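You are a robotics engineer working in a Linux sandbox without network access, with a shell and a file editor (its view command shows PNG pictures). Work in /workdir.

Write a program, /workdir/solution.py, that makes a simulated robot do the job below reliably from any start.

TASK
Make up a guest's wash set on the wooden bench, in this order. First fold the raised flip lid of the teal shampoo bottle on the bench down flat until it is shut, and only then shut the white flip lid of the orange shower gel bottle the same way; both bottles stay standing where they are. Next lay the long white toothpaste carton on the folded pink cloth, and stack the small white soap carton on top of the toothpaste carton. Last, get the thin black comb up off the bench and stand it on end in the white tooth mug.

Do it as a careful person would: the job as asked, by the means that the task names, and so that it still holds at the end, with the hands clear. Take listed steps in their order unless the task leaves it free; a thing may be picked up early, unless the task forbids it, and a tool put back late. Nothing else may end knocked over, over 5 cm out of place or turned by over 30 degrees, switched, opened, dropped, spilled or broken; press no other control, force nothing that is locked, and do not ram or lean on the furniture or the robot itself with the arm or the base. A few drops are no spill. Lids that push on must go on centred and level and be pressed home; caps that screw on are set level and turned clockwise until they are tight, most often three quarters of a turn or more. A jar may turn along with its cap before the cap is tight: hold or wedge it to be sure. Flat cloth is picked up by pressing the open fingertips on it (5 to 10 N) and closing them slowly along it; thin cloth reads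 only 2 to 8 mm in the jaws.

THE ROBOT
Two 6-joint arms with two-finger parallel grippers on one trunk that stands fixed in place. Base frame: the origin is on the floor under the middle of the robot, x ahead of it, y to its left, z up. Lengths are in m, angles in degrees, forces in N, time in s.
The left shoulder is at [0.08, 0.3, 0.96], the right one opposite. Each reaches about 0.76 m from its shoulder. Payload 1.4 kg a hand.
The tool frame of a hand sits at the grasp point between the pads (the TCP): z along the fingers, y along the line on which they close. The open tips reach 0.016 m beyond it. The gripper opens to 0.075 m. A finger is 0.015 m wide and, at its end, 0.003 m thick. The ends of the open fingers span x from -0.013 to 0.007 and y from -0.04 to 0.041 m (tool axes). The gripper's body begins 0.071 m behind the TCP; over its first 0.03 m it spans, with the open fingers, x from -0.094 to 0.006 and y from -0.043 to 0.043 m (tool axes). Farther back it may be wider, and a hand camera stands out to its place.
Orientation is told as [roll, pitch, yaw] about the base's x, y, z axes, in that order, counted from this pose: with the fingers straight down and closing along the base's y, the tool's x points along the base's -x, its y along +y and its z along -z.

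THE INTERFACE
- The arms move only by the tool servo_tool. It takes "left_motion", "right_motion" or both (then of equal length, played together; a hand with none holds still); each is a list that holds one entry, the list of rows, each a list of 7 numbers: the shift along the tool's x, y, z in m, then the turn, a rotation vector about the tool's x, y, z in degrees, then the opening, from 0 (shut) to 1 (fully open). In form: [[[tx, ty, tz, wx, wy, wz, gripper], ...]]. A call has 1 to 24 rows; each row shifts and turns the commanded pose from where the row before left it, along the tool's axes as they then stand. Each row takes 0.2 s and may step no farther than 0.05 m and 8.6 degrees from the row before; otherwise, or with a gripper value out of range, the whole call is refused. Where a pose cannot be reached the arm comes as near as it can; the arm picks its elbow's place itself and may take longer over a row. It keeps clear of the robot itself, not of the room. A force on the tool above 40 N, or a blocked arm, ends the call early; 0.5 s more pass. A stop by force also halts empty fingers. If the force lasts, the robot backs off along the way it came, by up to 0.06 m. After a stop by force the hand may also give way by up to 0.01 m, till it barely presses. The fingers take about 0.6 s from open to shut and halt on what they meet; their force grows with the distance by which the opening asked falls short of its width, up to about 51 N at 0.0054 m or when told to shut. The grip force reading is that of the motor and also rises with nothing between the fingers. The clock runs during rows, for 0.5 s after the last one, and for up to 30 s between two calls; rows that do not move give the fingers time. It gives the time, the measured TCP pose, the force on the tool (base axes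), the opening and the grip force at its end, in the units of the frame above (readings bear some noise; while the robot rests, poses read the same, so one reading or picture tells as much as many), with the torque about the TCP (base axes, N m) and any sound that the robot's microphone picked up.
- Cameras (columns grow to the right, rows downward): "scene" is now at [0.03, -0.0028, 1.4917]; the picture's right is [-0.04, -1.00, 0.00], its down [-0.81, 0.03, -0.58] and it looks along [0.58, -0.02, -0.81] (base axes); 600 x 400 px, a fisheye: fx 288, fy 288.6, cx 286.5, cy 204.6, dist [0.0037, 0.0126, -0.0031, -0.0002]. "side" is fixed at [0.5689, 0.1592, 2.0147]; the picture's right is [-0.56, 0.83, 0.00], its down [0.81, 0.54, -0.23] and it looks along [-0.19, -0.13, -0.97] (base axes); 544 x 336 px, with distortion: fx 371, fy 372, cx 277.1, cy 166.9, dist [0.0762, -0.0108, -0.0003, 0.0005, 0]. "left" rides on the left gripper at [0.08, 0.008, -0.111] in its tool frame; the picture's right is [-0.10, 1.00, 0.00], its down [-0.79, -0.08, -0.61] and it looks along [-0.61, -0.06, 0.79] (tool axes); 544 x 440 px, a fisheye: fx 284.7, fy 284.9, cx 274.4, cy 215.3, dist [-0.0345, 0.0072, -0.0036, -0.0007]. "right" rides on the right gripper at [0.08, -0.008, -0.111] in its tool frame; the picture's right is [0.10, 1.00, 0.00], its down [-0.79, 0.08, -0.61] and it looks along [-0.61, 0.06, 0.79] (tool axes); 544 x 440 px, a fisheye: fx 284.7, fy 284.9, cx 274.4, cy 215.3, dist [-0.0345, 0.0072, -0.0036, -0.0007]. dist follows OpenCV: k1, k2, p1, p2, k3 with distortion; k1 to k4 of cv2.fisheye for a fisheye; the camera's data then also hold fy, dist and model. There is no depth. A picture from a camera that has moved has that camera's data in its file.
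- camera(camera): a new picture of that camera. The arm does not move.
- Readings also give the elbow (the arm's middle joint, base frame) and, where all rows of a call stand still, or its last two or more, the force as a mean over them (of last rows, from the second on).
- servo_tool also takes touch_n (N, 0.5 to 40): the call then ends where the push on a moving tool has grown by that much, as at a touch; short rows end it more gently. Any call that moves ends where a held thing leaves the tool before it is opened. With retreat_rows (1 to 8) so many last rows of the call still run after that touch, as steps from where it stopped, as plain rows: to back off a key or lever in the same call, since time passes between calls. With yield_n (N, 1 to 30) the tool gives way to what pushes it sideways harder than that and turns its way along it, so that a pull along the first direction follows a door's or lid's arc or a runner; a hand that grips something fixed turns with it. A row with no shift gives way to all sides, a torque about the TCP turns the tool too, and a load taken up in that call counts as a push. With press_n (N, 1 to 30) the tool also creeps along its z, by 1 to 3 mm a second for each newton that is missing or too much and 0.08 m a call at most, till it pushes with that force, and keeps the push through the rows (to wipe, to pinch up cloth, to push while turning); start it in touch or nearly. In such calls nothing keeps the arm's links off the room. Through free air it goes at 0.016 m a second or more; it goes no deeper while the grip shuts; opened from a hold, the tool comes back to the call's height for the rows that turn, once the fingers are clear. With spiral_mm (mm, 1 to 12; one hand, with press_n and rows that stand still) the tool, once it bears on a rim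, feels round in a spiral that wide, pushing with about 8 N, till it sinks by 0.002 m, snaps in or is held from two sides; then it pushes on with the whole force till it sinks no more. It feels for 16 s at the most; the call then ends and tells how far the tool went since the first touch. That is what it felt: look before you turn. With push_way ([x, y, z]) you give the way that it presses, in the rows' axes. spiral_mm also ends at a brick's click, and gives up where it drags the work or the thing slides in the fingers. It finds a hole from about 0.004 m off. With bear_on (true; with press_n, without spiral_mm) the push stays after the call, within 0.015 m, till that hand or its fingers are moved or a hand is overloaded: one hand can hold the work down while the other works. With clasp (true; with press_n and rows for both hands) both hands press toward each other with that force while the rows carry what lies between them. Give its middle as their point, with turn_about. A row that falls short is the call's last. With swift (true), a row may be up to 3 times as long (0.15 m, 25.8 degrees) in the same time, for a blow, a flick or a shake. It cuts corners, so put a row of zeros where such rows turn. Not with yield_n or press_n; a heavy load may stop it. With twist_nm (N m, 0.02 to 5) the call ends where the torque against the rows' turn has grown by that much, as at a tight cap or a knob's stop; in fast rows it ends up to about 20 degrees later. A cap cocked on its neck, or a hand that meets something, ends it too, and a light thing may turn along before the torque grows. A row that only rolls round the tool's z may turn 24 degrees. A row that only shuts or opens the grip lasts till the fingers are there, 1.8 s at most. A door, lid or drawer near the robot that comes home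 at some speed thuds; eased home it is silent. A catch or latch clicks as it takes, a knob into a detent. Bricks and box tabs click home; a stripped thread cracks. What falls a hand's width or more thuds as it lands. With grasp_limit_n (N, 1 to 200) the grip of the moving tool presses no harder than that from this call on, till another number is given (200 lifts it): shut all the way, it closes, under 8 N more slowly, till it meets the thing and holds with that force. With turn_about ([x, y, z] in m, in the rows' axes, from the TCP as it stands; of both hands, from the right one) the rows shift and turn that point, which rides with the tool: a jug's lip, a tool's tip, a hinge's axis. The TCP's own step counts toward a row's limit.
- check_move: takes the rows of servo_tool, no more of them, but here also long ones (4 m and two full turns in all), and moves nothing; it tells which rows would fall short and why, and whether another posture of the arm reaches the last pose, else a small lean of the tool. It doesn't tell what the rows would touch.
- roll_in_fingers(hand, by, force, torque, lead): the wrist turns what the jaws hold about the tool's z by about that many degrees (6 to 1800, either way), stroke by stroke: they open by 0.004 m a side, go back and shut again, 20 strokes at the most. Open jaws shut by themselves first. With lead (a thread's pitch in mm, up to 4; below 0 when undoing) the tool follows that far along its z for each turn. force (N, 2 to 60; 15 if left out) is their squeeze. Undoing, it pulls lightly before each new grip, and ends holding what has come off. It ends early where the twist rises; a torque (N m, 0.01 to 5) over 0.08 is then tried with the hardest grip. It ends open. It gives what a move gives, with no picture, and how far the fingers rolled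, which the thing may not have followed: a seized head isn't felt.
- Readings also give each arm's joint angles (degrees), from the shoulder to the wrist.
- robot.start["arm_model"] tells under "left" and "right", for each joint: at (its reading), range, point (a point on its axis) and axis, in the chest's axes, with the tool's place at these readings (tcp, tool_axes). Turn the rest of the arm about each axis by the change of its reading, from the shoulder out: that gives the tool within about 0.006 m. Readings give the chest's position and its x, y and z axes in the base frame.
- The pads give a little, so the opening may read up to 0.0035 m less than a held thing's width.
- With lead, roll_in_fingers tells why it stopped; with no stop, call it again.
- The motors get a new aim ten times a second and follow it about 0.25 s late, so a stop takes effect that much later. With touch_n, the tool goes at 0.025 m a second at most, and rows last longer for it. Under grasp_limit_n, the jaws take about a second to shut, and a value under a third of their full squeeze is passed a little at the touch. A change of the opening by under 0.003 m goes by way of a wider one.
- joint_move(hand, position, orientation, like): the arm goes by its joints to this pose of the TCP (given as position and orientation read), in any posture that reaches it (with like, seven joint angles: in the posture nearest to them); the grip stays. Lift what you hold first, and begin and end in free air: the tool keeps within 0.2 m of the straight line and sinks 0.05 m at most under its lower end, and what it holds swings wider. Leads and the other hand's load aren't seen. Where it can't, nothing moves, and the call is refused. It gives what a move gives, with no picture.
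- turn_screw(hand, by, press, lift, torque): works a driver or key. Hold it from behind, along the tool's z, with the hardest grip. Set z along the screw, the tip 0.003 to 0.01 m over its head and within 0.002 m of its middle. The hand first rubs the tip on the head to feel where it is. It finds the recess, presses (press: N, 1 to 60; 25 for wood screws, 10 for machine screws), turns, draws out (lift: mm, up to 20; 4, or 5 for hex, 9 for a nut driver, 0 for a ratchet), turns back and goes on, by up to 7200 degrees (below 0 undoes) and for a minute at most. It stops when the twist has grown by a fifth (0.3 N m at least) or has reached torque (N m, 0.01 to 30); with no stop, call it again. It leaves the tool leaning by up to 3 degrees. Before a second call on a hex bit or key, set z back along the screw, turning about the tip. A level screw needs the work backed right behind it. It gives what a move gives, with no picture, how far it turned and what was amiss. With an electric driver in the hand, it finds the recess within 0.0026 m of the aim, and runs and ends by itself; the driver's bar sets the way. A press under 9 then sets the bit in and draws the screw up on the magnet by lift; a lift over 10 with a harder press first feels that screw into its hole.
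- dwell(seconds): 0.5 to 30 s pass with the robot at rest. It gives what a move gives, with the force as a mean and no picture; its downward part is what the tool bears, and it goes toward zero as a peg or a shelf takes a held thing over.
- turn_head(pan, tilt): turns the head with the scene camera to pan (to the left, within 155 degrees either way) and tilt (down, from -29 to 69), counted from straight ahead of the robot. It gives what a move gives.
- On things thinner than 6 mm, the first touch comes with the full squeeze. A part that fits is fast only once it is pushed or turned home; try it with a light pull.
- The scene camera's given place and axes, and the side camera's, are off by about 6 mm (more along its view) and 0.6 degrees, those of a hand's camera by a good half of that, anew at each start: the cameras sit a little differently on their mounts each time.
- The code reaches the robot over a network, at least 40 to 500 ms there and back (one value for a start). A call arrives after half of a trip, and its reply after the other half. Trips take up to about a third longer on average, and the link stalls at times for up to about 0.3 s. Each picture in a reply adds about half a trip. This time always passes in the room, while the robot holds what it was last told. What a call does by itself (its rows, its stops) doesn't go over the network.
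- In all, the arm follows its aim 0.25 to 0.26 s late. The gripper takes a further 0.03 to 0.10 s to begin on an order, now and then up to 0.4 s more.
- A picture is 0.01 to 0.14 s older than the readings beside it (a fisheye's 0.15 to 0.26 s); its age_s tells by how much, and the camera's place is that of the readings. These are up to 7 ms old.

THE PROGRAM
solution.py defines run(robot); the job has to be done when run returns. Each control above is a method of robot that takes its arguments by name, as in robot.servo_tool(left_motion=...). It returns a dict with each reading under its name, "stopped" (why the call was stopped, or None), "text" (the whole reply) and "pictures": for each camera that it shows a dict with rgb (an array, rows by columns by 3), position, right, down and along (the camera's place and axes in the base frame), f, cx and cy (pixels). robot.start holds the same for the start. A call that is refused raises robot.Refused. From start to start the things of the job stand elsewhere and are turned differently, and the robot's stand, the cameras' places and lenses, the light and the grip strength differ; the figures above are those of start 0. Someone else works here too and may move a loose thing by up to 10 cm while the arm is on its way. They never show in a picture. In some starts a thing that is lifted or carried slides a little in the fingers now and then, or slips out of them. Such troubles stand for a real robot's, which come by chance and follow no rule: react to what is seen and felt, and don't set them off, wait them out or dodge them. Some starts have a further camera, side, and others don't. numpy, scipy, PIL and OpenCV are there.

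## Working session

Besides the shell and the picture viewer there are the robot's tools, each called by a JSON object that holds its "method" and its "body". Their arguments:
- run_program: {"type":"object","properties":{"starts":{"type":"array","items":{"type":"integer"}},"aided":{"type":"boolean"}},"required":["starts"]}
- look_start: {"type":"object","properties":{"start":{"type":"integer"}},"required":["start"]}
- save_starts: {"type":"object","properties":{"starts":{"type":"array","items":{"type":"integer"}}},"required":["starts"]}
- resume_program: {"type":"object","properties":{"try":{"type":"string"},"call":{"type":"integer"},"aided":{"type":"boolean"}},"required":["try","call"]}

Start 0 reads:
clock: 0.0
left_position: [0.398, 0.3, 0.8846]
left_orientation: [0.5, -0.2, -0.5]
left_ft_force: [-0.4, 0.0, -0.1]
left_moment: [0.02, 0.01, 0.01]
left_finger_gap: 0.0749
left_grip_force: 0.0
left_joint angles: [0.3, 26.8, 0.0, 93.2, 59.8, 90.5, -0.2]
left_elbow: [0.199, 0.2992, 1.196]
right_position: [0.3071, -0.3005, 0.8846]
right_orientation: [0.4, -0.4, 0.0]
right_ft_force: [0.1, 0.6, 0.1]
right_moment: [-0.01, 0.0, 0.01]
right_finger_gap: 0.0749
right_grip_force: 0.1
right_joint angles: [-0.3, 8.0, 0.0, 118.3, 53.4, 89.6, -0.3]
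right_elbow: [0.1172, -0.3001, 1.2211]
chest position: [-0.0, 0.0, 0.9601]
chest axes: [[1.0, 0.0, 0.0], [0.0, 1.0, 0.0], [0.0, 0.0, 1.0]]
head pan, tilt: [-2.2, 54.4]
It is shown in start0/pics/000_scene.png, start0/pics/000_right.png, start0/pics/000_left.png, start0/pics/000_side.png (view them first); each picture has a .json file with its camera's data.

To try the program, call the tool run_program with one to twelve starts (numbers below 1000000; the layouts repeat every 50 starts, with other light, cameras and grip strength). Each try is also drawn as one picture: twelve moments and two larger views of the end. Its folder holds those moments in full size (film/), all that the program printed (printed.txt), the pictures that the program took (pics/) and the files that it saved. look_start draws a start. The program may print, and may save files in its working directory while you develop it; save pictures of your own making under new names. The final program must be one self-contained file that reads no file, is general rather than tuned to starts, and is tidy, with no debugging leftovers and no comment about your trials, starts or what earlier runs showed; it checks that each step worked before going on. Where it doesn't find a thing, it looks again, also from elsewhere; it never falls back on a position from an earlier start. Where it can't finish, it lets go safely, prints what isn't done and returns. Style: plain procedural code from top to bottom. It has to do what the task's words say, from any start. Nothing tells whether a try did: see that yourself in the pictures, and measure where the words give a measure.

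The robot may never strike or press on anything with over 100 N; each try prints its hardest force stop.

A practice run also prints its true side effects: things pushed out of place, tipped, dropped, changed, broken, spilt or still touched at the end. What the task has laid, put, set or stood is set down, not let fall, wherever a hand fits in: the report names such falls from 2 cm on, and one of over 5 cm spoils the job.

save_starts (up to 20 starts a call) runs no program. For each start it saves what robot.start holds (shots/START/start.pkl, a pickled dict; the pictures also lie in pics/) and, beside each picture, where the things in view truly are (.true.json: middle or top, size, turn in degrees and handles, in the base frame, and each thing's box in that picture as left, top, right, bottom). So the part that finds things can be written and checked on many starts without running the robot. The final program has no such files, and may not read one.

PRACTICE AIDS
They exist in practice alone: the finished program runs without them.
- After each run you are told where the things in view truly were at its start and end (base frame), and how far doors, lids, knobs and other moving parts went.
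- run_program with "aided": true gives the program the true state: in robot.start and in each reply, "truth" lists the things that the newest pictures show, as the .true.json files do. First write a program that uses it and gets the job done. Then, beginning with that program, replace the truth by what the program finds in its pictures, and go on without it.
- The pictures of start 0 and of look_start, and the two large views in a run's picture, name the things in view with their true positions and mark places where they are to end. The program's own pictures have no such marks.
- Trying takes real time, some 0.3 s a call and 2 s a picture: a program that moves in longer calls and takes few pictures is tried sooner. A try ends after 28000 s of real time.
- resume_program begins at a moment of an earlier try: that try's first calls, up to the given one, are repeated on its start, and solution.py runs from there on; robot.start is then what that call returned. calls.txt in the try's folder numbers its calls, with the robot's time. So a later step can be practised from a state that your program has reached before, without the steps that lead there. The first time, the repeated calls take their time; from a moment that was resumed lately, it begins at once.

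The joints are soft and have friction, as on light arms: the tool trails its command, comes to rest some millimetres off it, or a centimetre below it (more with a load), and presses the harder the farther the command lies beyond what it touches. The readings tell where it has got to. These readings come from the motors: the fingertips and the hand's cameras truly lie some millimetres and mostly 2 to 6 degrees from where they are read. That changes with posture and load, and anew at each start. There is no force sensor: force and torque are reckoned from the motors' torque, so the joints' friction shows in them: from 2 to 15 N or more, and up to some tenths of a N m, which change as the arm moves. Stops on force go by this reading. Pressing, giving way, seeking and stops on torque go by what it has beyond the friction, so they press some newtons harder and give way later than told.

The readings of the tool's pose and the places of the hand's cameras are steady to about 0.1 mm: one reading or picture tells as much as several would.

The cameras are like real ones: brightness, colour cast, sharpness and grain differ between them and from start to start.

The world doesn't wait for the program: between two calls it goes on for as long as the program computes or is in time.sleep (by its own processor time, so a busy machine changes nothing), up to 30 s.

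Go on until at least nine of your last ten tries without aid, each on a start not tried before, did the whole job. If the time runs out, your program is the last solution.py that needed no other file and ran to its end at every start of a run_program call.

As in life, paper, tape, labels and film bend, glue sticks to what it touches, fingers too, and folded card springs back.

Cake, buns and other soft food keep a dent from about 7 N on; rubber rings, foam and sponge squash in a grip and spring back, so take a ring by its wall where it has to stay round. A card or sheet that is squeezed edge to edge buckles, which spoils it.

```bash
cd /workdir; ls -laR . | head -50; cat start0/pics/*.json; nproc; free -g; python3 -c "import cv2, scipy, numpy, sys; print(cv2.__version__, scipy.__version__, numpy.__version__, sys.version)"; pip list 2>/dev/null
```

```text
.:
total 16
drwxr-xr-x  4 agent agent 4096 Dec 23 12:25 .
drwxr-xr-x 22 root  root  4096 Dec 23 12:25 ..
drwxr-xr-x  2 agent agent 4096 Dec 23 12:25 pics
drwxr-xr-x  3 agent agent 4096 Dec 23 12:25 start0

./pics:
total 8
drwxr-xr-x 2 agent agent 4096 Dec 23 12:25 .
drwxr-xr-x 4 agent agent 4096 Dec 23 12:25 ..

./start0:
total 12
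drwxr-xr-x 3 agent agent 4096 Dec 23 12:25 .
drwxr-xr-x 4 agent agent 4096 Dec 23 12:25 ..
drwxr-xr-x 2 agent agent 4096 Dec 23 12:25 pics

./start0/pics:
total 1312
drwxr-xr-x 2 agent agent   4096 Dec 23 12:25 .
drwxr-xr-x 3 agent agent   4096 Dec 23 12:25 ..
-rw-r--r-- 1 agent agent    277 Jan  1  1970 000_left.json
-rw-r--r-- 1 agent agent 345598 Jan  1  1970 000_left.png
-rw-r--r-- 1 agent agent    277 Jan  1  1970 000_right.json
-rw-r--r-- 1 agent agent 351192 Jan  1  1970 000_right.png
-rw-r--r-- 1 agent agent    273 Jan  1  1970 000_scene.json
-rw-r--r-- 1 agent agent 333493 Jan  1  1970 000_scene.png
-rw-r--r-- 1 agent agent    276 Jan  1  1970 000_side.json
-rw-r--r-- 1 agent agent 282083 Jan  1  1970 000_side.png
{"position": [0.3172, 0.3083, 0.9951], "right": [0.1066, 0.9942, 0.0077], "down": [0.7834, -0.0887, 0.6152], "along": [0.6123, -0.0595, -0.7884], "f": 284.7, "cx": 274.4, "cy": 215.3, "fy": 284.9, "dist": [-0.0345, 0.0072, -0.0036, -0.0007], "model": "fisheye", "age_s": 0.243}{"position": [0.2264, -0.3087, 0.9943], "right": [-0.0976, 0.9952, 0.0049], "down": [0.7826, 0.0737, 0.6181], "along": [0.6147, 0.0641, -0.7861], "f": 284.7, "cx": 274.4, "cy": 215.3, "fy": 284.9, "dist": [-0.0345, 0.0072, -0.0036, -0.0007], "model": "fisheye", "age_s": 0.189}{"position": [0.03, -0.0028, 1.4917], "right": [-0.0379, -0.9993, 0.0], "down": [-0.8124, 0.0308, -0.5823], "along": [0.5818, -0.022, -0.813], "f": 288.0, "cx": 286.5, "cy": 204.6, "fy": 288.6, "dist": [0.0037, 0.0126, -0.0031, -0.0002], "model": "fisheye", "age_s": 0.227}{"position": [0.5689, 0.1592, 2.0147], "right": [-0.5564, 0.8309, 0.0], "down": [0.8085, 0.5414, -0.2307], "along": [-0.1917, -0.1284, -0.973], "f": 371.0, "cx": 277.1, "cy": 166.9, "fy": 372.0, "dist": [0.0762, -0.0108, -0.0003, 0.0005, 0],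 "model": "radial", "age_s": 0.039}2
               total        used        free      shared  buff/cache   available
Mem:               3           0           3           0           0           3
Swap:              0           0           0
4.12.0 1.16.1 2.3.5 3.13.15 (main, Aug  5 2026, 12:25:43) [GCC 15.3.0]
```

View /workdir/start0/pics/000_scene.png

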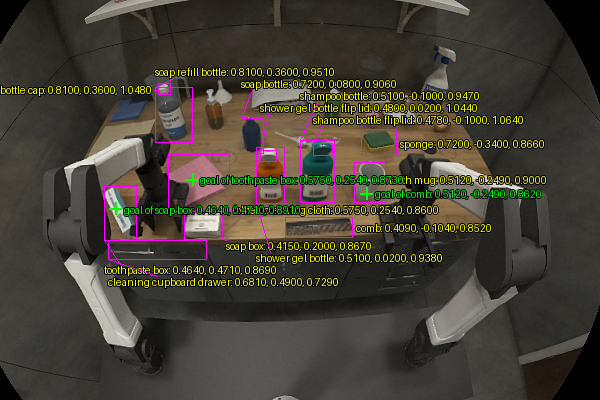

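View /workdir/start0/pics/000_right.png

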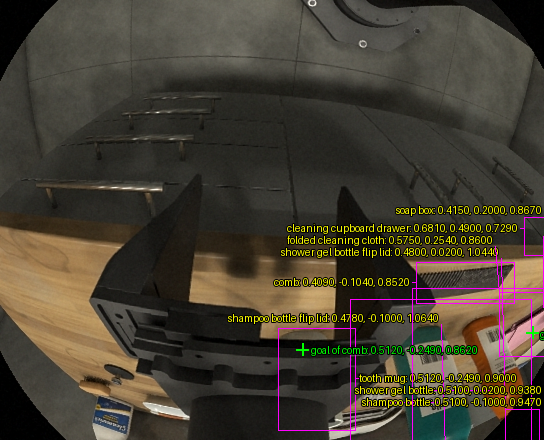

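View /workdir/start0/pics/000_left.png

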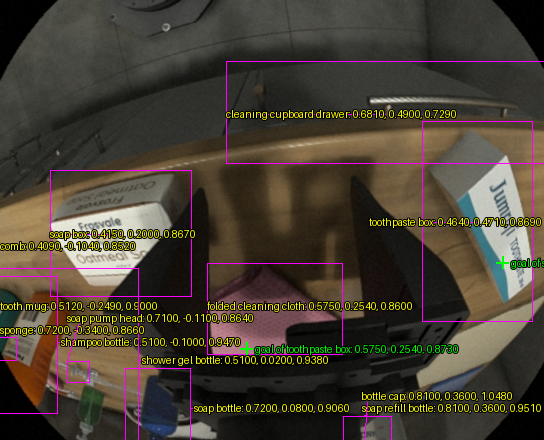

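View /workdir/start0/pics/000_side.png

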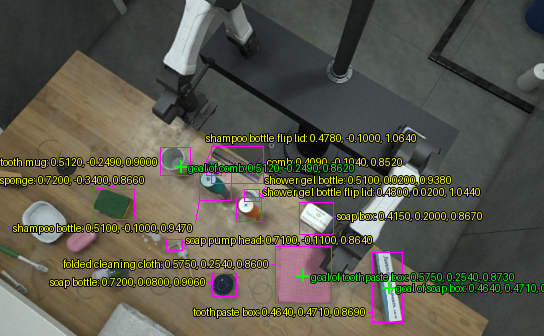

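{"method": "save_starts", "body": {"starts": [0,1,2,3,4,5,6,7,8,9,10,11,12,13,14,15,16,17,18,19]}}

```text
shots/0: start.pkl, pics/000_scene.true.json, pics/000_right.true.json, pics/000_left.true.json, pics/000_side.true.json
shots/1: start.pkl, pics/000_scene.true.json, pics/000_right.true.json, pics/000_left.true.json, pics/000_side.true.json
shots/2: start.pkl, pics/000_scene.true.json, pics/000_right.true.json, pics/000_left.true.json, pics/000_side.true.json
shots/3: start.pkl, pics/000_scene.true.json, pics/000_right.true.json, pics/000_left.true.json, pics/000_side.true.json
shots/4: start.pkl, pics/000_scene.true.json, pics/000_right.true.json, pics/000_left.true.json, pics/000_side.true.json
shots/5: start.pkl, pics/000_scene.true.json, pics/000_right.true.json, pics/000_left.true.json, pics/000_side.true.json
shots/6: start.pkl, pics/000_scene.true.json, pics/000_right.true.json, pics/000_left.true.json, pics/000_side.true.json
shots/7: start.pkl, pics/000_scene.true.json, pics/000_right.true.json, pics/000_left.true.json, pics/000_side.true.json
shots/8: start.pkl, pics/000_scene.true.json, pics/000_right.true.json, pics/000_left.true.json, pics/000_side.true.json
shots/9: start.pkl, pics/000_scene.true.json, pics/000_right.true.json, pics/000_left.true.json, pics/000_side.true.json
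shots/10: start.pkl, pics/000_scene.true.json, pics/000_right.true.json, pics/000_left.true.json, pics/000_side.true.json
shots/11: start.pkl, pics/000_scene.true.json, pics/000_right.true.json, pics/000_left.true.json, pics/000_side.true.json
shots/12: start.pkl, pics/000_scene.true.json, pics/000_right.true.json, pics/000_left.true.json, pics/000_side.true.json
shots/13: start.pkl, pics/000_scene.true.json, pics/000_right.true.json, pics/000_left.true.json, pics/000_side.true.json
shots/14: start.pkl, pics/000_scene.true.json, pics/000_right.true.json, pics/000_left.true.json, pics/000_side.true.json
shots/15: start.pkl, pics/000_scene.true.json, pics/000_right.true.json, pics/000_left.true.json, pics/000_side.true.json
shots/16: start.pkl, pics/000_scene.true.json, pics/000_right.true.json, pics/000_left.true.json, pics/000_side.true.json
shots/17: start.pkl, pics/000_scene.true.json, pics/000_right.true.json, pics/000_left.true.json, pics/000_side.true.json
shots/18: start.pkl, pics/000_scene.true.json, pics/000_right.true.json, pics/000_left.true.json, pics/000_side.true.json
shots/19: start.pkl, pics/000_scene.true.json, pics/000_right.true.json, pics/000_left.true.json, pics/000_side.true.json
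```

```bash
cd /workdir; ls shots/0 shots/0/pics; cat shots/0/pics/000_scene.true.json; echo; python3 -c "
import pickle
d=pickle.load(open('shots/0/start.pkl','rb'))
for k,v in d.items():
    if k=='pictures':
        for c,p in v.items(): print(c,{a:(b if a!='rgb' else b.shape) for a,b in p.items()})
    else: print(repr(k),v)
"
```

```text
shots/0:
pics
start.pkl

shots/0/pics:
000_left.json
000_left.png
000_left.true.json
000_right.json
000_right.png
000_right.true.json
000_scene.json
000_scene.png
000_scene.true.json
000_side.json
000_side.png
000_side.true.json
{"time_s": 0.0, "things": [{"name": "shampoo bottle flip lid", "centre": [0.478, -0.1, 1.064], "handles": [[0.475, -0.1, 1.086]], "moves": "turns", "axis": [0.0, -1.0, 0.0], "pivot": [0.489, -0.1, 1.046], "now": 110.0, "shut_open": [0.0, 150.0], "box": [313, 143, 332, 155]}, {"name": "shower gel bottle flip lid", "centre": [0.48, 0.02, 1.044], "handles": [[0.476, 0.02, 1.065]], "moves": "turns", "axis": [0.0, -1.0, 0.0], "pivot": [0.49, 0.02, 1.027], "now": 110.0, "shut_open": [0.0, 150.0], "box": [260, 150, 276, 161]}, {"name": "toothpaste box", "centre": [0.464, 0.471, 0.869], "size": [0.185, 0.042, 0.038], "yaw": 40.0, "tilt": 0, "foot_top_z": [0.85, 0.888], "box": [104, 186, 136, 240]}, {"name": "folded cleaning cloth", "centre": [0.575, 0.254, 0.86], "size": [0.161, 0.168, 0.02], "yaw": 33.0, "tilt": 0, "foot_top_z": [0.849, 0.871], "box": [168, 154, 229, 211]}, {"name": "soap box", "centre": [0.415, 0.2, 0.867], "size": [0.092, 0.062, 0.034], "yaw": 90.0, "tilt": 0, "foot_top_z": [0.85, 0.884], "box": [184, 212, 222, 239]}, {"name": "comb", "centre": [0.409, -0.104, 0.852], "size": [0.175, 0.04, 0.004], "yaw": -87.0, "tilt": 0, "foot_top_z": [0.85, 0.854], "box": [285, 217, 352, 237]}, {"name": "tooth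 mug", "centre": [0.512, -0.249, 0.9], "size": [0.07, 0.068, 0.1], "yaw": 41.0, "tilt": 0, "foot_top_z": [0.85, 0.95], "box": [354, 162, 385, 202]}, {"name": "shampoo bottle", "centre": [0.51, -0.1, 0.947], "size": [0.076, 0.044, 0.195], "yaw": 90.0, "tilt": 0, "foot_top_z": [0.85, 1.045], "box": [300, 140, 334, 202]}, {"name": "shower gel bottle", "centre": [0.51, 0.02, 0.938], "size": [0.068, 0.042, 0.175], "yaw": 90.0, "tilt": 0, "foot_top_z": [0.85, 1.025], "box": [256, 147, 284, 203]}, {"name": "cleaning cupboard drawer", "centre": [0.681, 0.49, 0.729], "handles": [[0.39, 0.49, 0.747]], "moves": "slides", "axis": [-1.0, 0.0, 0.0], "now": 0.0, "shut_open": [0.0, 0.575], "box": [108, 240, 206, 259]}, {"name": "soap bottle", "centre": [0.72, 0.08, 0.906], "size": [0.058, 0.058, 0.112], "yaw": -90.0, "tilt": 0, "foot_top_z": [0.85, 0.961], "box": [241, 118, 263, 153]}, {"name": "sponge", "centre": [0.72, -0.34, 0.866], "corners": [[0.68, -0.304, 0.853], [0.702, -0.391, 0.853], [0.76, -0.376, 0.867], [0.738, -0.289, 0.879]], "top_z": 0.882, "box": [361, 129, 396, 155]}, {"name": "soap refill bottle", "centre": [0.81, 0.36, 0.951], "size": [0.078, 0.078, 0.203], "yaw": -100.0, "tilt": 0, "foot_top_z": [0.85, 1.053], "box": [155, 87, 192, 142]}, {"name": "soap pump head", "centre": [0.71, -0.11, 0.864], "handles": [[0.701, -0.112, 0.866]], "moves": "slides", "axis": [0.5, 0.87, -0.01], "now": -0.0, "shut_open": [0.0, 0.012]}, {"name": "bottle cap", "centre": [0.81, 0.36, 1.048], "size": [0.033, 0.033, 0.016], "yaw": -100.0, "tilt": 0, "foot_top_z": [1.04, 1.056], "box": [158, 83, 170, 94]}]}
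'stopped' None
'text' clock: 0.0
left_position: [0.398, 0.3, 0.8846]
left_orientation: [0.5, -0.2, -0.5]
left_ft_force: [-0.4, 0.0, -0.1]
left_moment: [0.02, 0.01, 0.01]
left_finger_gap: 0.0749
left_grip_force: 0.0
left_joint angles: [0.3, 26.8, 0.0, 93.2, 59.8, 90.5, -0.2]
left_elbow: [0.199, 0.2992, 1.196]
right_position: [0.3071, -0.3005, 0.8846]
right_orientation: [0.4, -0.4, 0.0]
right_ft_force: [0.1, 0.6, 0.1]
right_moment: [-0.01, 0.0, 0.01]
right_finger_gap: 0.0749
right_grip_force: 0.1
right_joint angles: [-0.3, 8.0, 0.0, 118.3, 53.4, 89.6, -0.3]
right_elbow: [0.1172, -0.3001, 1.2211]
chest position: [-0.0, 0.0, 0.9601]
chest axes: [[1.0, 0.0, 0.0], [0.0, 1.0, 0.0], [0.0, 0.0, 1.0]]
head pan, tilt: [-2.2, 54.4]
'clock' 0.0
'left_position' [0.398, 0.3, 0.8846]
'left_orientation' [0.5, -0.2, -0.5]
'left_ft_force' [-0.4, 0.0, -0.1]
'left_moment' [0.02, 0.01, 0.01]
'left_finger_gap' 0.0749
'left_grip_force' 0.0
'left_joint angles' [0.3, 26.8, 0.0, 93.2, 59.8, 90.5, -0.2]
'left_elbow' [0.199, 0.2992, 1.196]
'right_position' [0.3071, -0.3005, 0.8846]
'right_orientation' [0.4, -0.4, 0.0]
'right_ft_force' [0.1, 0.6, 0.1]
'right_moment' [-0.01, 0.0, 0.01]
'right_finger_gap' 0.0749
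'right_grip_force' 0.1
'right_joint angles' [-0.3, 8.0, 0.0, 118.3, 53.4, 89.6, -0.3]
'right_elbow' [0.1172, -0.3001, 1.2211]
'chest position' [-0.0, 0.0, 0.9601]
'chest axes' [[1.0, 0.0, 0.0], [0.0, 1.0, 0.0], [0.0, 0.0, 1.0]]
'head pan, tilt' [-2.2, 54.4]
scene {'position': array([ 0.03  , -0.0028,  1.4917]), 'right': array([-0.0379, -0.9993,  0.    ]), 'down': array([-0.8124,  0.0308, -0.5823]), 'along': array([ 0.5818, -0.022 , -0.813 ]), 'f': 288.0, 'cx': 286.5, 'cy': 204.6, 'fy': 288.6, 'dist': array([ 0.0037,  0.0126, -0.0031, -0.0002]), 'model': 'fisheye', 'age_s': 0.227, 'rgb': (400, 600, 3)}
right {'position': array([ 0.2264, -0.3087,  0.9943]), 'right': array([-0.0976,  0.9952,  0.0049]), 'down': array([0.7826, 0.0737, 0.6181]), 'along': array([ 0.6147,  0.0641, -0.7861]), 'f': 284.7, 'cx': 274.4, 'cy': 215.3, 'fy': 284.9, 'dist': array([-0.0345,  0.0072, -0.0036, -0.0007]), 'model': 'fisheye', 'age_s': 0.189, 'rgb': (440, 544, 3)}
left {'position': array([0.3172, 0.3083, 0.9951]), 'right': array([0.1066, 0.9942, 0.0077]), 'down': array([ 0.7834, -0.0887,  0.6152]), 'along': array([ 0.6123, -0.0595, -0.7884]), 'f': 284.7, 'cx': 274.4, 'cy': 215.3, 'fy': 284.9, 'dist': array([-0.0345,  0.0072, -0.0036, -0.0007]), 'model': 'fisheye', 'age_s': 0.243, 'rgb': (440, 544, 3)}
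side {'position': array([0.5689, 0.1592, 2.0147]), 'right': array([-0.5564,  0.8309,  0.    ]), 'down': array([ 0.8085,  0.5414, -0.2307]), 'along': array([-0.1917, -0.1284, -0.973 ]), 'f': 371.0, 'cx': 277.1, 'cy': 166.9, 'fy': 372.0, 'dist': array([ 0.0762, -0.0108, -0.0003,  0.0005,  0.    ]), 'model': 'radial', 'age_s': 0.039, 'rgb': (336, 544, 3)}
'arm_model' {'left': {'at': [0.26, 26.77, 0.0, 93.21, 59.78, 90.47, -0.23], 'range': [[-148.0, 173.0], [-88.0, 118.0], [0.0, 0.0], [2.0, 175.0], [-88.0, 88.0], [2.0, 178.0], [-118.0, 118.0]], 'point': [[0.06, 0.3, -0.0409], [0.08, 0.2999, 0.0], [0.08, 0.2999, 0.0], [0.1989, 0.2993, 0.2357], [0.4411, 0.2983, 0.1652], [0.4809, 0.2981, 0.0914], [0.4416, 0.2986, 0.0559]], 'axis': [[0.0, 0.0, -1.0], [0.0045, 1.0, 0.0], [0.0, 0.0, 0.0], [0.0045, 1.0, 0.0], [0.0045, 1.0, 0.0], [1.0, -0.0045, 0.0041], [-0.0041, -0.0082, 1.0]], 'slides': [False, False, False, False, False, False, False], 'tcp': [0.3981, 0.3, -0.0752], 'tool_axes': [[-1.0, 0.0086, -0.0041], [0.0085, 0.9999, 0.0082], [0.0041, 0.0082, -1.0]]}, 'right': {'at': [-0.29, 7.96, 0.0, 118.27, 53.4, 89.61, -0.33], 'range': [[-148.0, 173.0], [-88.0, 118.0], [0.0, 0.0], [2.0, 175.0], [-88.0, 88.0], [2.0, 178.0], [-118.0, 118.0]], 'point': [[0.06, -0.3, -0.0409], [0.08, -0.3001, 0.0], [0.08, -0.3001, 0.0], [0.1166, -0.3003, 0.2615], [0.3496, -0.3014, 0.1651], [0.3896, -0.3016, 0.0913], [0.3504, -0.3012, 0.0558]], 'axis': [[0.0, 0.0, 1.0], [0.005, 1.0, 0.0], [0.0, 0.0, 0.0], [0.005, 1.0, 0.0], [0.005, 1.0, 0.0], [-1.0, 0.005, -0.0065], [0.0065, 0.0068, -1.0]], 'slides': [False, False, False, False, False, False, False], 'tcp': [0.3072, -0.3004, -0.0755], 'tool_axes': [[-1.0, -0.0007, -0.0066], [-0.0008, 1.0, 0.0068], [0.0065, 0.0068, -1.0]]}}
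```

{"method": "save_starts", "body": {"starts": [20,21,22,23,24,25,26,27,28,29,30,31,32,33,34,35,36,37,38,39]}}

```text
shots/20: start.pkl, pics/000_scene.true.json, pics/000_right.true.json, pics/000_left.true.json, pics/000_side.true.json
shots/21: start.pkl, pics/000_scene.true.json, pics/000_right.true.json, pics/000_left.true.json, pics/000_side.true.json
shots/22: start.pkl, pics/000_scene.true.json, pics/000_right.true.json, pics/000_left.true.json, pics/000_side.true.json
shots/23: start.pkl, pics/000_scene.true.json, pics/000_right.true.json, pics/000_left.true.json, pics/000_side.true.json
shots/24: start.pkl, pics/000_scene.true.json, pics/000_right.true.json, pics/000_left.true.json, pics/000_side.true.json
shots/25: start.pkl, pics/000_scene.true.json, pics/000_right.true.json, pics/000_left.true.json, pics/000_side.true.json
shots/26: start.pkl, pics/000_scene.true.json, pics/000_right.true.json, pics/000_left.true.json, pics/000_side.true.json
shots/27: start.pkl, pics/000_scene.true.json, pics/000_right.true.json, pics/000_left.true.json, pics/000_side.true.json
shots/28: start.pkl, pics/000_scene.true.json, pics/000_right.true.json, pics/000_left.true.json, pics/000_side.true.json
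shots/29: start.pkl, pics/000_scene.true.json, pics/000_right.true.json, pics/000_left.true.json, pics/000_side.true.json
shots/30: start.pkl, pics/000_scene.true.json, pics/000_right.true.json, pics/000_left.true.json, pics/000_side.true.json
shots/31: start.pkl, pics/000_scene.true.json, pics/000_right.true.json, pics/000_left.true.json, pics/000_side.true.json
shots/32: start.pkl, pics/000_scene.true.json, pics/000_right.true.json, pics/000_left.true.json, pics/000_side.true.json
shots/33: start.pkl, pics/000_scene.true.json, pics/000_right.true.json, pics/000_left.true.json, pics/000_side.true.json
shots/34: start.pkl, pics/000_scene.true.json, pics/000_right.true.json, pics/000_left.true.json, pics/000_side.true.json
shots/35: start.pkl, pics/000_scene.true.json, pics/000_right.true.json, pics/000_left.true.json, pics/000_side.true.json
shots/36: start.pkl, pics/000_scene.true.json, pics/000_right.true.json, pics/000_left.true.json, pics/000_side.true.json
shots/37: start.pkl, pics/000_scene.true.json, pics/000_right.true.json, pics/000_left.true.json, pics/000_side.true.json
shots/38: start.pkl, pics/000_scene.true.json, pics/000_right.true.json, pics/000_left.true.json, pics/000_side.true.json
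shots/39: start.pkl, pics/000_scene.true.json, pics/000_right.true.json, pics/000_left.true.json, pics/000_side.true.json
```

```bash
cd /workdir; mkdir -p view; cat > tab.py <<'E'
import json,pickle,sys,glob,os
import numpy as np
for s in sorted(int(x) for x in os.listdir('shots')):
    d=pickle.load(open(f'shots/{s}/start.pkl','rb'))
    T={}
    for f in glob.glob(f'shots/{s}/pics/*.true.json'):
        for t in json.load(open(f))['things']: T[t['name']]=t
    print('---',s,list(d['pictures']),d['left_position'],d['right_position'],d['chest position'],d['head pan, tilt'],d['pictures']['scene']['position'],d['pictures']['scene']['rgb'].shape,d['pictures']['scene']['f'],d['pictures']['left']['f'])
    for n in ['shampoo bottle','shower gel bottle','toothpaste box','soap box','folded cleaning cloth','comb','tooth mug']:
        t=T.get(n)
        print('   ',n,t and (t['centre'],t['size'],t['yaw'],t['foot_top_z']))
    for n in ['shampoo bottle flip lid','shower gel bottle flip lid']:
        t=T.get(n)
        print('   ',n,t and (t['pivot'],t['axis'],t['now'],t['handles']))
E
python3 tab.py | head -150
```

```text
--- 0 ['scene', 'right', 'left', 'side'] [0.398, 0.3, 0.8846] [0.3071, -0.3005, 0.8846] [-0.0, 0.0, 0.9601] [-2.2, 54.4] [ 0.03   -0.0028  1.4917] (400, 600, 3) 288.0 284.7
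    shampoo bottle ([0.51, -0.1, 0.947], [0.076, 0.044, 0.195], 90.0, [0.85, 1.045])
    shower gel bottle ([0.51, 0.02, 0.938], [0.068, 0.042, 0.175], 90.0, [0.85, 1.025])
    toothpaste box ([0.464, 0.471, 0.869], [0.185, 0.042, 0.038], 40.0, [0.85, 0.888])
    soap box ([0.415, 0.2, 0.867], [0.092, 0.062, 0.034], 90.0, [0.85, 0.884])
    folded cleaning cloth ([0.575, 0.254, 0.86], [0.161, 0.168, 0.02], 33.0, [0.849, 0.871])
    comb ([0.409, -0.104, 0.852], [0.175, 0.04, 0.004], -87.0, [0.85, 0.854])
    tooth mug ([0.512, -0.249, 0.9], [0.07, 0.068, 0.1], 41.0, [0.85, 0.95])
    shampoo bottle flip lid ([0.489, -0.1, 1.046], [0.0, -1.0, 0.0], 110.0, [[0.475, -0.1, 1.086]])
    shower gel bottle flip lid ([0.49, 0.02, 1.027], [0.0, -1.0, 0.0], 110.0, [[0.476, 0.02, 1.065]])
--- 1 ['scene', 'right', 'left', 'side'] [0.3976, 0.303, 0.8853] [0.3983, -0.3025, 0.8846] [0.0001, 0.0001, 0.9601] [-6.8, 60.9] [ 0.022  -0.0082  1.4834] (400, 600, 3) 288.0 284.7
    shampoo bottle ([0.61, -0.25, 0.947], [0.076, 0.044, 0.195], 90.0, [0.85, 1.045])
    shower gel bottle ([0.61, -0.13, 0.938], [0.068, 0.042, 0.175], 90.0, [0.85, 1.025])
    toothpaste box ([0.555, 0.293, 0.869], [0.185, 0.042, 0.038], 6.0, [0.85, 0.888])
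    soap box ([0.515, 0.05, 0.867], [0.092, 0.062, 0.034], 90.0, [0.85, 0.884])
    folded cleaning cloth ([0.728, 0.098, 0.86], [0.161, 0.168, 0.02], 89.0, [0.849, 0.871])
    comb ([0.551, -0.173, 0.852], [0.175, 0.04, 0.004], -92.0, [0.85, 0.854])
    tooth mug ([0.561, -0.391, 0.9], [0.07, 0.068, 0.1], -22.0, [0.85, 0.95])
    shampoo bottle flip lid ([0.589, -0.25, 1.046], [0.0, -1.0, 0.0], 110.0, [[0.575, -0.25, 1.086]])
    shower gel bottle flip lid ([0.59, -0.13, 1.027], [0.0, -1.0, 0.0], 110.0, [[0.576, -0.13, 1.065]])
--- 2 ['scene', 'right', 'left', 'side'] [0.3978, 0.2997, 0.8857] [0.3983, -0.2987, 0.8844] [-0.0, 0.0, 0.9599] [-8.3, 44.2] [ 0.0393 -0.0125  1.5061] (400, 600, 3) 288.0 284.7
    shampoo bottle ([0.61, -0.15, 0.947], [0.076, 0.044, 0.195], 90.0, [0.85, 1.045])
    shower gel bottle ([0.61, -0.03, 0.938], [0.068, 0.042, 0.175], 90.0, [0.85, 1.025])
    toothpaste box ([0.607, 0.358, 0.869], [0.185, 0.042, 0.038], 179.0, [0.85, 0.888])
    soap box ([0.515, 0.15, 0.867], [0.092, 0.062, 0.034], 90.0, [0.85, 0.884])
    folded cleaning cloth ([0.65, 0.17, 0.86], [0.161, 0.168, 0.02], 90.0, [0.849, 0.871])
    comb ([0.525, -0.057, 0.852], [0.175, 0.04, 0.004], -98.0, [0.85, 0.854])
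    tooth mug ([0.697, -0.282, 0.9], [0.07, 0.068, 0.1], -94.0, [0.85, 0.95])
    shampoo bottle flip lid ([0.589, -0.15, 1.046], [0.0, -1.0, 0.0], 110.0, [[0.575, -0.15, 1.086]])
    shower gel bottle flip lid ([0.59, -0.03, 1.027], [0.0, -1.0, 0.0], 110.0, [[0.576, -0.03, 1.065]])
--- 3 ['scene', 'right', 'left', 'side'] [0.3974, 0.3007, 0.8851] [0.3968, -0.2994, 0.8841] [0.0, -0.0001, 0.9599] [-5.2, 30.0] [ 0.0491 -0.0086  1.5287] (400, 600, 3) 288.0 284.7
    shampoo bottle ([0.61, -0.15, 0.947], [0.076, 0.044, 0.195], 90.0, [0.85, 1.045])
    shower gel bottle ([0.61, -0.03, 0.938], [0.068, 0.042, 0.175], 90.0, [0.85, 1.025])
    toothpaste box ([0.576, 0.399, 0.869], [0.185, 0.042, 0.038], 53.0, [0.85, 0.888])
    soap box ([0.515, 0.15, 0.867], [0.092, 0.062, 0.034], 90.0, [0.85, 0.884])
    folded cleaning cloth ([0.667, 0.186, 0.86], [0.161, 0.168, 0.02], -94.0, [0.849, 0.871])
    comb ([0.509, -0.061, 0.852], [0.175, 0.04, 0.004], -93.0, [0.85, 0.854])
    tooth mug ([0.567, -0.384, 0.9], [0.07, 0.068, 0.1], 142.0, [0.85, 0.95])
    shampoo bottle flip lid ([0.589, -0.15, 1.046], [0.0, -1.0, 0.0], 110.0, [[0.575, -0.15, 1.086]])
    shower gel bottle flip lid ([0.59, -0.03, 1.027], [0.0, -1.0, 0.0], 110.0, [[0.576, -0.03, 1.065]])
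--- 4 ['scene', 'right', 'left', 'side'] [0.3964, 0.2997, 0.8848] [0.3059, -0.2992, 0.8843] [-0.0001, 0.0002, 0.96] [-14.2, 33.4] [ 0.0449 -0.023   1.5231] (400, 600, 3) 288.0 284.7
    shampoo bottle ([0.51, -0.25, 0.947], [0.076, 0.044, 0.195], 90.0, [0.85, 1.045])
    shower gel bottle ([0.51, -0.13, 0.938], [0.068, 0.042, 0.175], 90.0, [0.85, 1.025])
    toothpaste box ([0.615, 0.243, 0.869], [0.185, 0.042, 0.038], 152.0, [0.85, 0.888])
    soap box ([0.415, 0.05, 0.867], [0.092, 0.062, 0.034], 90.0, [0.85, 0.884])
    folded cleaning cloth ([0.565, 0.049, 0.86], [0.161, 0.168, 0.02], -169.0, [0.849, 0.871])
    comb ([0.414, -0.242, 0.852], [0.175, 0.04, 0.004], 86.0, [0.85, 0.854])
    tooth mug ([0.589, -0.302, 0.9], [0.07, 0.068, 0.1], 5.0, [0.85, 0.95])
    shampoo bottle flip lid ([0.489, -0.25, 1.046], [0.0, -1.0, 0.0], 110.0, [[0.475, -0.25, 1.086]])
    shower gel bottle flip lid ([0.49, -0.13, 1.027], [0.0, -1.0, 0.0], 110.0, [[0.476, -0.13, 1.065]])
--- 5 ['scene', 'right', 'left', 'side'] [0.3089, 0.3023, 0.8862] [0.3033, -0.2986, 0.8844] [-0.0, -0.0001, 0.9599] [31.2, 58.6] [0.015  0.037  1.4862] (400, 600, 3) 288.0 284.7
    shampoo bottle ([0.51, -0.1, 0.947], [0.076, 0.044, 0.195], 90.0, [0.85, 1.045])
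    shower gel bottle ([0.51, 0.02, 0.938], [0.068, 0.042, 0.175], 90.0, [0.85, 1.025])
    toothpaste box ([0.516, 0.434, 0.869], [0.185, 0.042, 0.038], -153.0, [0.85, 0.888])
    soap box ([0.408, 0.242, 0.867], [0.092, 0.062, 0.034], 82.0, [0.85, 0.884])
    folded cleaning cloth ([0.572, 0.243, 0.86], [0.161, 0.168, 0.02], -85.0, [0.849, 0.871])
    comb ([0.445, -0.053, 0.852], [0.175, 0.04, 0.004], -87.0, [0.85, 0.854])
    tooth mug ([0.427, -0.208, 0.9], [0.07, 0.068, 0.1], -151.0, [0.85, 0.95])
    shampoo bottle flip lid ([0.489, -0.1, 1.046], [0.0, -1.0, 0.0], 110.0, [[0.475, -0.1, 1.086]])
    shower gel bottle flip lid ([0.49, 0.02, 1.027], [0.0, -1.0, 0.0], 110.0, [[0.476, 0.02, 1.065]])
--- 6 ['scene', 'right', 'left', 'side'] [0.3057, 0.2999, 0.8844] [0.3957, -0.2993, 0.8842] [0.0001, 0.0001, 0.96] [10.8, 68.8] [0.011  0.0109 1.4748] (400, 600, 3) 288.0 284.7
    shampoo bottle ([0.51, -0.15, 0.947], [0.076, 0.044, 0.195], 90.0, [0.85, 1.045])
    shower gel bottle ([0.51, -0.03, 0.938], [0.068, 0.042, 0.175], 90.0, [0.85, 1.025])
    toothpaste box ([0.507, 0.373, 0.869], [0.185, 0.042, 0.038], 15.0, [0.85, 0.888])
    soap box ([0.415, 0.15, 0.867], [0.092, 0.062, 0.034], 90.0, [0.85, 0.884])
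    folded cleaning cloth ([0.604, 0.194, 0.86], [0.161, 0.168, 0.02], 45.0, [0.849, 0.871])
    comb ([0.417, -0.034, 0.852], [0.175, 0.04, 0.004], 70.0, [0.85, 0.854])
    tooth mug ([0.618, -0.228, 0.9], [0.07, 0.068, 0.1], 56.0, [0.85, 0.95])
    shampoo bottle flip lid ([0.489, -0.15, 1.046], [0.0, -1.0, 0.0], 110.0, [[0.475, -0.15, 1.086]])
    shower gel bottle flip lid ([0.49, -0.03, 1.027], [0.0, -1.0, 0.0], 110.0, [[0.476, -0.03, 1.065]])
--- 7 ['scene', 'right', 'left', 'side'] [0.3974, 0.2998, 0.8855] [0.3938, -0.3027, 0.8847] [-0.0, 0.0001, 0.96] [-3.3, 66.1] [ 0.0156 -0.0035  1.4775] (400, 600, 3) 288.0 284.7
    shampoo bottle ([0.46, -0.15, 0.947], [0.076, 0.044, 0.195], 90.0, [0.85, 1.045])
    shower gel bottle ([0.46, -0.03, 0.938], [0.068, 0.042, 0.175], 90.0, [0.85, 1.025])
    toothpaste box ([0.534, 0.468, 0.869], [0.185, 0.042, 0.038], -81.0, [0.85, 0.888])
    soap box ([0.382, 0.114, 0.867], [0.092, 0.062, 0.034], 85.0, [0.85, 0.884])
    folded cleaning cloth ([0.536, 0.184, 0.86], [0.161, 0.168, 0.02], 88.0, [0.849, 0.871])
    comb ([0.378, -0.109, 0.852], [0.175, 0.04, 0.004], -85.0, [0.85, 0.854])
    tooth mug ([0.558, -0.28, 0.9], [0.07, 0.068, 0.1], 101.0, [0.85, 0.95])
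    shampoo bottle flip lid ([0.439, -0.15, 1.046], [0.0, -1.0, 0.0], 110.0, [[0.425, -0.15, 1.086]])
    shower gel bottle flip lid ([0.44, -0.03, 1.027], [0.0, -1.0, 0.0], 110.0, [[0.426, -0.03, 1.065]])
--- 8 ['scene', 'right', 'left', 'side'] [0.3999, 0.3017, 0.8851] [0.3978, -0.3028, 0.8843] [-0.0001, -0.0, 0.9599] [16.5, 49.5] [0.0319 0.023  1.4983] (400, 600, 3) 288.0 284.7
    shampoo bottle ([0.51, -0.15, 0.947], [0.076, 0.044, 0.195], 90.0, [0.85, 1.045])
    shower gel bottle ([0.51, -0.03, 0.938], [0.068, 0.042, 0.175], 90.0, [0.85, 1.025])
    toothpaste box ([0.589, 0.355, 0.869], [0.185, 0.042, 0.038], 20.0, [0.85, 0.888])
    soap box ([0.415, 0.15, 0.867], [0.092, 0.062, 0.034], 90.0, [0.85, 0.884])
    folded cleaning cloth ([0.623, 0.184, 0.86], [0.161, 0.168, 0.02], 93.0, [0.849, 0.871])
    comb ([0.401, -0.043, 0.852], [0.175, 0.04, 0.004], 96.0, [0.85, 0.854])
    tooth mug ([0.547, -0.268, 0.9], [0.07, 0.068, 0.1], -10.0, [0.85, 0.95])
    shampoo bottle flip lid ([0.489, -0.15, 1.046], [0.0, -1.0, 0.0], 110.0, [[0.475, -0.15, 1.086]])
    shower gel bottle flip lid ([0.49, -0.03, 1.027], [0.0, -1.0, 0.0], 110.0, [[0.476, -0.03, 1.065]])
--- 9 ['scene', 'right', 'left', 'side'] [0.3969, 0.2993, 0.8869] [0.3951, -0.3001, 0.8855] [-0.0001, 0.0, 0.96] [-2.9, 24.3] [ 0.0515 -0.0049  1.5383] (400, 600, 3) 288.0 284.7
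    shampoo bottle ([0.61, -0.15, 0.947], [0.076, 0.044, 0.195], 90.0, [0.85, 1.045])
    shower gel bottle ([0.61, -0.03, 0.938], [0.068, 0.042, 0.175], 90.0, [0.85, 1.025])
    toothpaste box ([0.733, 0.344, 0.869], [0.185, 0.042, 0.038], -161.0, [0.85, 0.888])
    soap box ([0.515, 0.15, 0.867], [0.092, 0.062, 0.034], 90.0, [0.85, 0.884])
    folded cleaning cloth ([0.65, 0.17, 0.86], [0.161, 0.168, 0.02], 90.0, [0.849, 0.871])
    comb ([0.531, -0.037, 0.852], [0.175, 0.04, 0.004], -98.0, [0.85, 0.854])
    tooth mug ([0.573, -0.384, 0.9], [0.07, 0.068, 0.1], 142.0, [0.85, 0.95])
    shampoo bottle flip lid ([0.589, -0.15, 1.046], [0.0, -1.0, 0.0], 110.0, [[0.575, -0.15, 1.086]])
    shower gel bottle flip lid ([0.59, -0.03, 1.027], [0.0, -1.0, 0.0], 110.0, [[0.576, -0.03, 1.065]])
--- 10 ['scene', 'right', 'left', 'side'] [0.3961, 0.3006, 0.8879] [0.3996, -0.299, 0.8861] [-0.0001, -0.0001, 0.96] [11.9, 68.8] [0.0108 0.012  1.4747] (400, 600, 3) 288.0 284.7
    shampoo bottle ([0.51, -0.2, 0.947], [0.076, 0.044, 0.195], 90.0, [0.85, 1.045])
    shower gel bottle ([0.51, -0.08, 0.938], [0.068, 0.042, 0.175], 90.0, [0.85, 1.025])
    toothpaste box ([0.499, 0.382, 0.869], [0.185, 0.042, 0.038], 123.0, [0.85, 0.888])
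    soap box ([0.403, 0.078, 0.867], [0.092, 0.062, 0.034], 89.0, [0.85, 0.884])
    folded cleaning cloth ([0.619, 0.153, 0.86], [0.161, 0.168, 0.02], 122.0, [0.849, 0.871])
    comb ([0.409, -0.169, 0.852], [0.175, 0.04, 0.004], 82.0, [0.85, 0.854])
    tooth mug ([0.625, -0.393, 0.9], [0.07, 0.068, 0.1], 82.0, [0.85, 0.95])
    shampoo bottle flip lid ([0.489, -0.2, 1.046], [0.0, -1.0, 0.0], 110.0, [[0.475, -0.2, 1.086]])
    shower gel bottle flip lid ([0.49, -0.08, 1.027], [0.0, -1.0, 0.0], 110.0, [[0.476, -0.08, 1.065]])
--- 11 ['scene', 'right', 'left', 'side'] [0.3983, 0.2997, 0.8854] [0.3977, -0.3025, 0.8844] [-0.0001, 0.0002, 0.96] [16.0, 68.8] [0.0102 0.0161 1.4735] (400, 600, 3) 288.0 284.7
    shampoo bottle ([0.61, -0.15, 0.947], [0.076, 0.044, 0.195], 90.0, [0.85, 1.045])
    shower gel bottle ([0.61, -0.03, 0.938], [0.068, 0.042, 0.175], 90.0, [0.85, 1.025])
    toothpaste box ([0.581, 0.401, 0.869], [0.185, 0.042, 0.038], 170.0, [0.85, 0.888])
    soap box ([0.515, 0.15, 0.867], [0.092, 0.062, 0.034], 90.0, [0.85, 0.884])
    folded cleaning cloth ([0.716, 0.181, 0.86], [0.161, 0.168, 0.02], -74.0, [0.849, 0.871])
    comb ([0.523, -0.045, 0.852], [0.175, 0.04, 0.004], 105.0, [0.85, 0.854])
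    tooth mug ([0.558, -0.301, 0.9], [0.07, 0.068, 0.1], -170.0, [0.85, 0.95])
    shampoo bottle flip lid ([0.589, -0.15, 1.046], [0.0, -1.0, 0.0], 110.0, [[0.575, -0.15, 1.086]])
    shower gel bottle flip lid ([0.59, -0.03, 1.027], [0.0, -1.0, 0.0], 110.0, [[0.576, -0.03, 1.065]])
--- 12 ['scene', 'right', 'left', 'side'] [0.3974, 0.3014, 0.8842] [0.3989, -0.3028, 0.8843] [0.0001, -0.0004, 0.9599] [1.5, 29.8] [0.0495 0.0025 1.529 ] (400, 600, 3) 288.0 284.7
    shampoo bottle ([0.61, -0.15, 0.947], [0.076, 0.044, 0.195], 90.0, [0.85, 1.045])
    shower gel bottle ([0.61, -0.03, 0.938], [0.068, 0.042, 0.175], 90.0, [0.85, 1.025])
    toothpaste box ([0.67, 0.401, 0.869], [0.185, 0.042, 0.038], 113.0, [0.85, 0.888])
    soap box ([0.515, 0.15, 0.867], [0.092, 0.062, 0.034], 90.0, [0.85, 0.884])
    folded cleaning cloth ([0.702, 0.183, 0.86], [0.161, 0.168, 0.02], 8.0, [0.849, 0.871])
    comb ([0.535, -0.089, 0.852], [0.175, 0.04, 0.004], 91.0, [0.85, 0.854])
    tooth mug ([0.535, -0.375, 0.9], [0.07, 0.068, 0.1], -10.0, [0.85, 0.95])
    shampoo bottle flip lid ([0.589, -0.15, 1.046], [0.0, -1.0, 0.0], 110.0, [[0.575, -0.15, 1.086]])
    shower gel bottle flip lid ([0.59, -0.03, 1.027], [0.0, -1.0, 0.0], 110.0, [[0.576, -0.03, 1.065]])
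--- 13 ['scene', 'right', 'left', 'side'] [0.3936, 0.3002, 0.8911] [0.3976, -0.3004, 0.8843] [0.0001, -0.0, 0.9602] [1.1, 42.1] [0.0419 0.0017 1.5092] (400, 600, 3) 288.0 284.7
    shampoo bottle ([0.51, -0.15, 0.947], [0.076, 0.044, 0.195], 90.0, [0.85, 1.045])
    shower gel bottle ([0.51, -0.03, 0.938], [0.068, 0.042, 0.175], 90.0, [0.85, 1.025])
    toothpaste box ([0.455, 0.408, 0.869], [0.185, 0.042, 0.038], -101.0, [0.85, 0.888])
    soap box ([0.415, 0.15, 0.867], [0.092, 0.062, 0.034], 90.0, [0.85, 0.884])
    folded cleaning cloth ([0.567, 0.181, 0.86], [0.161, 0.168, 0.02], 84.0, [0.849, 0.871])
    comb ([0.42, -0.07, 0.852], [0.175, 0.04, 0.004], 90.0, [0.85, 0.854])
    tooth mug ([0.561, -0.309, 0.9], [0.07, 0.068, 0.1], 138.0, [0.85, 0.95])
    shampoo bottle flip lid ([0.489, -0.15, 1.046], [0.0, -1.0, 0.0], 110.0, [[0.475, -0.15, 1.086]])
    shower gel bottle flip lid ([0.49, -0.03, 1.027], [0.0, -1.0, 0.0], 110.0, [[0.476, -0.03, 1.065]])
--- 14 ['scene', 'right', 'left', 'side'] [0.3966, 0.2996, 0.8849] [0.3065, -0.3002, 0.8846] [0.0, -0.0001, 0.9599] [-0.1, 59.1] [ 2.4700e-02 -1.0000e-04  1.4856e+00] (400, 600, 3) 288.0 284.7
    shampoo bottle ([0.51, -0.1, 0.947], [0.076, 0.044, 0.195], 90.0, [0.85, 1.045])
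    shower gel bottle ([0.51, 0.02, 0.938], [0.068, 0.042, 0.175], 90.0, [0.85, 1.025])
    toothpaste box ([0.499, 0.462, 0.869], [0.185, 0.042, 0.038], -3.0, [0.85, 0.888])
    soap box ([0.415, 0.2, 0.867], [0.092, 0.062, 0.034], 90.0, [0.85, 0.884])
    folded cleaning cloth ([0.597, 0.311, 0.86], [0.161, 0.168, 0.02], 101.0, [0.849, 0.871])
    comb ([0.423, -0.049, 0.852], [0.175, 0.04, 0.004], -93.0, [0.85, 0.854])
    tooth mug ([0.519, -0.332, 0.9], [0.07, 0.068, 0.1], 80.0, [0.85, 0.95])
    shampoo bottle flip lid ([0.489, -0.1, 1.046], [0.0, -1.0, 0.0], 110.0, [[0.475, -0.1, 1.086]])
    shower gel bottle flip lid ([0.49, 0.02, 1.027], [0.0, -1.0, 0.0], 110.0, [[0.476, 0.02, 1.065]])Traceback (most recent call last):
  File "/workdir/tab.py", line 11, in <module>
    print('   ',n,t and (t['centre'],t['size'],t['yaw'],t['foot_top_z']))
    ~~~~~^^^^^^^^^^^^^^^^^^^^^^^^^^^^^^^^^^^^^^^^^^^^^^^^^^^^^^^^^^^^^^^^
BrokenPipeError: [Errno 32] Broken pipe
```

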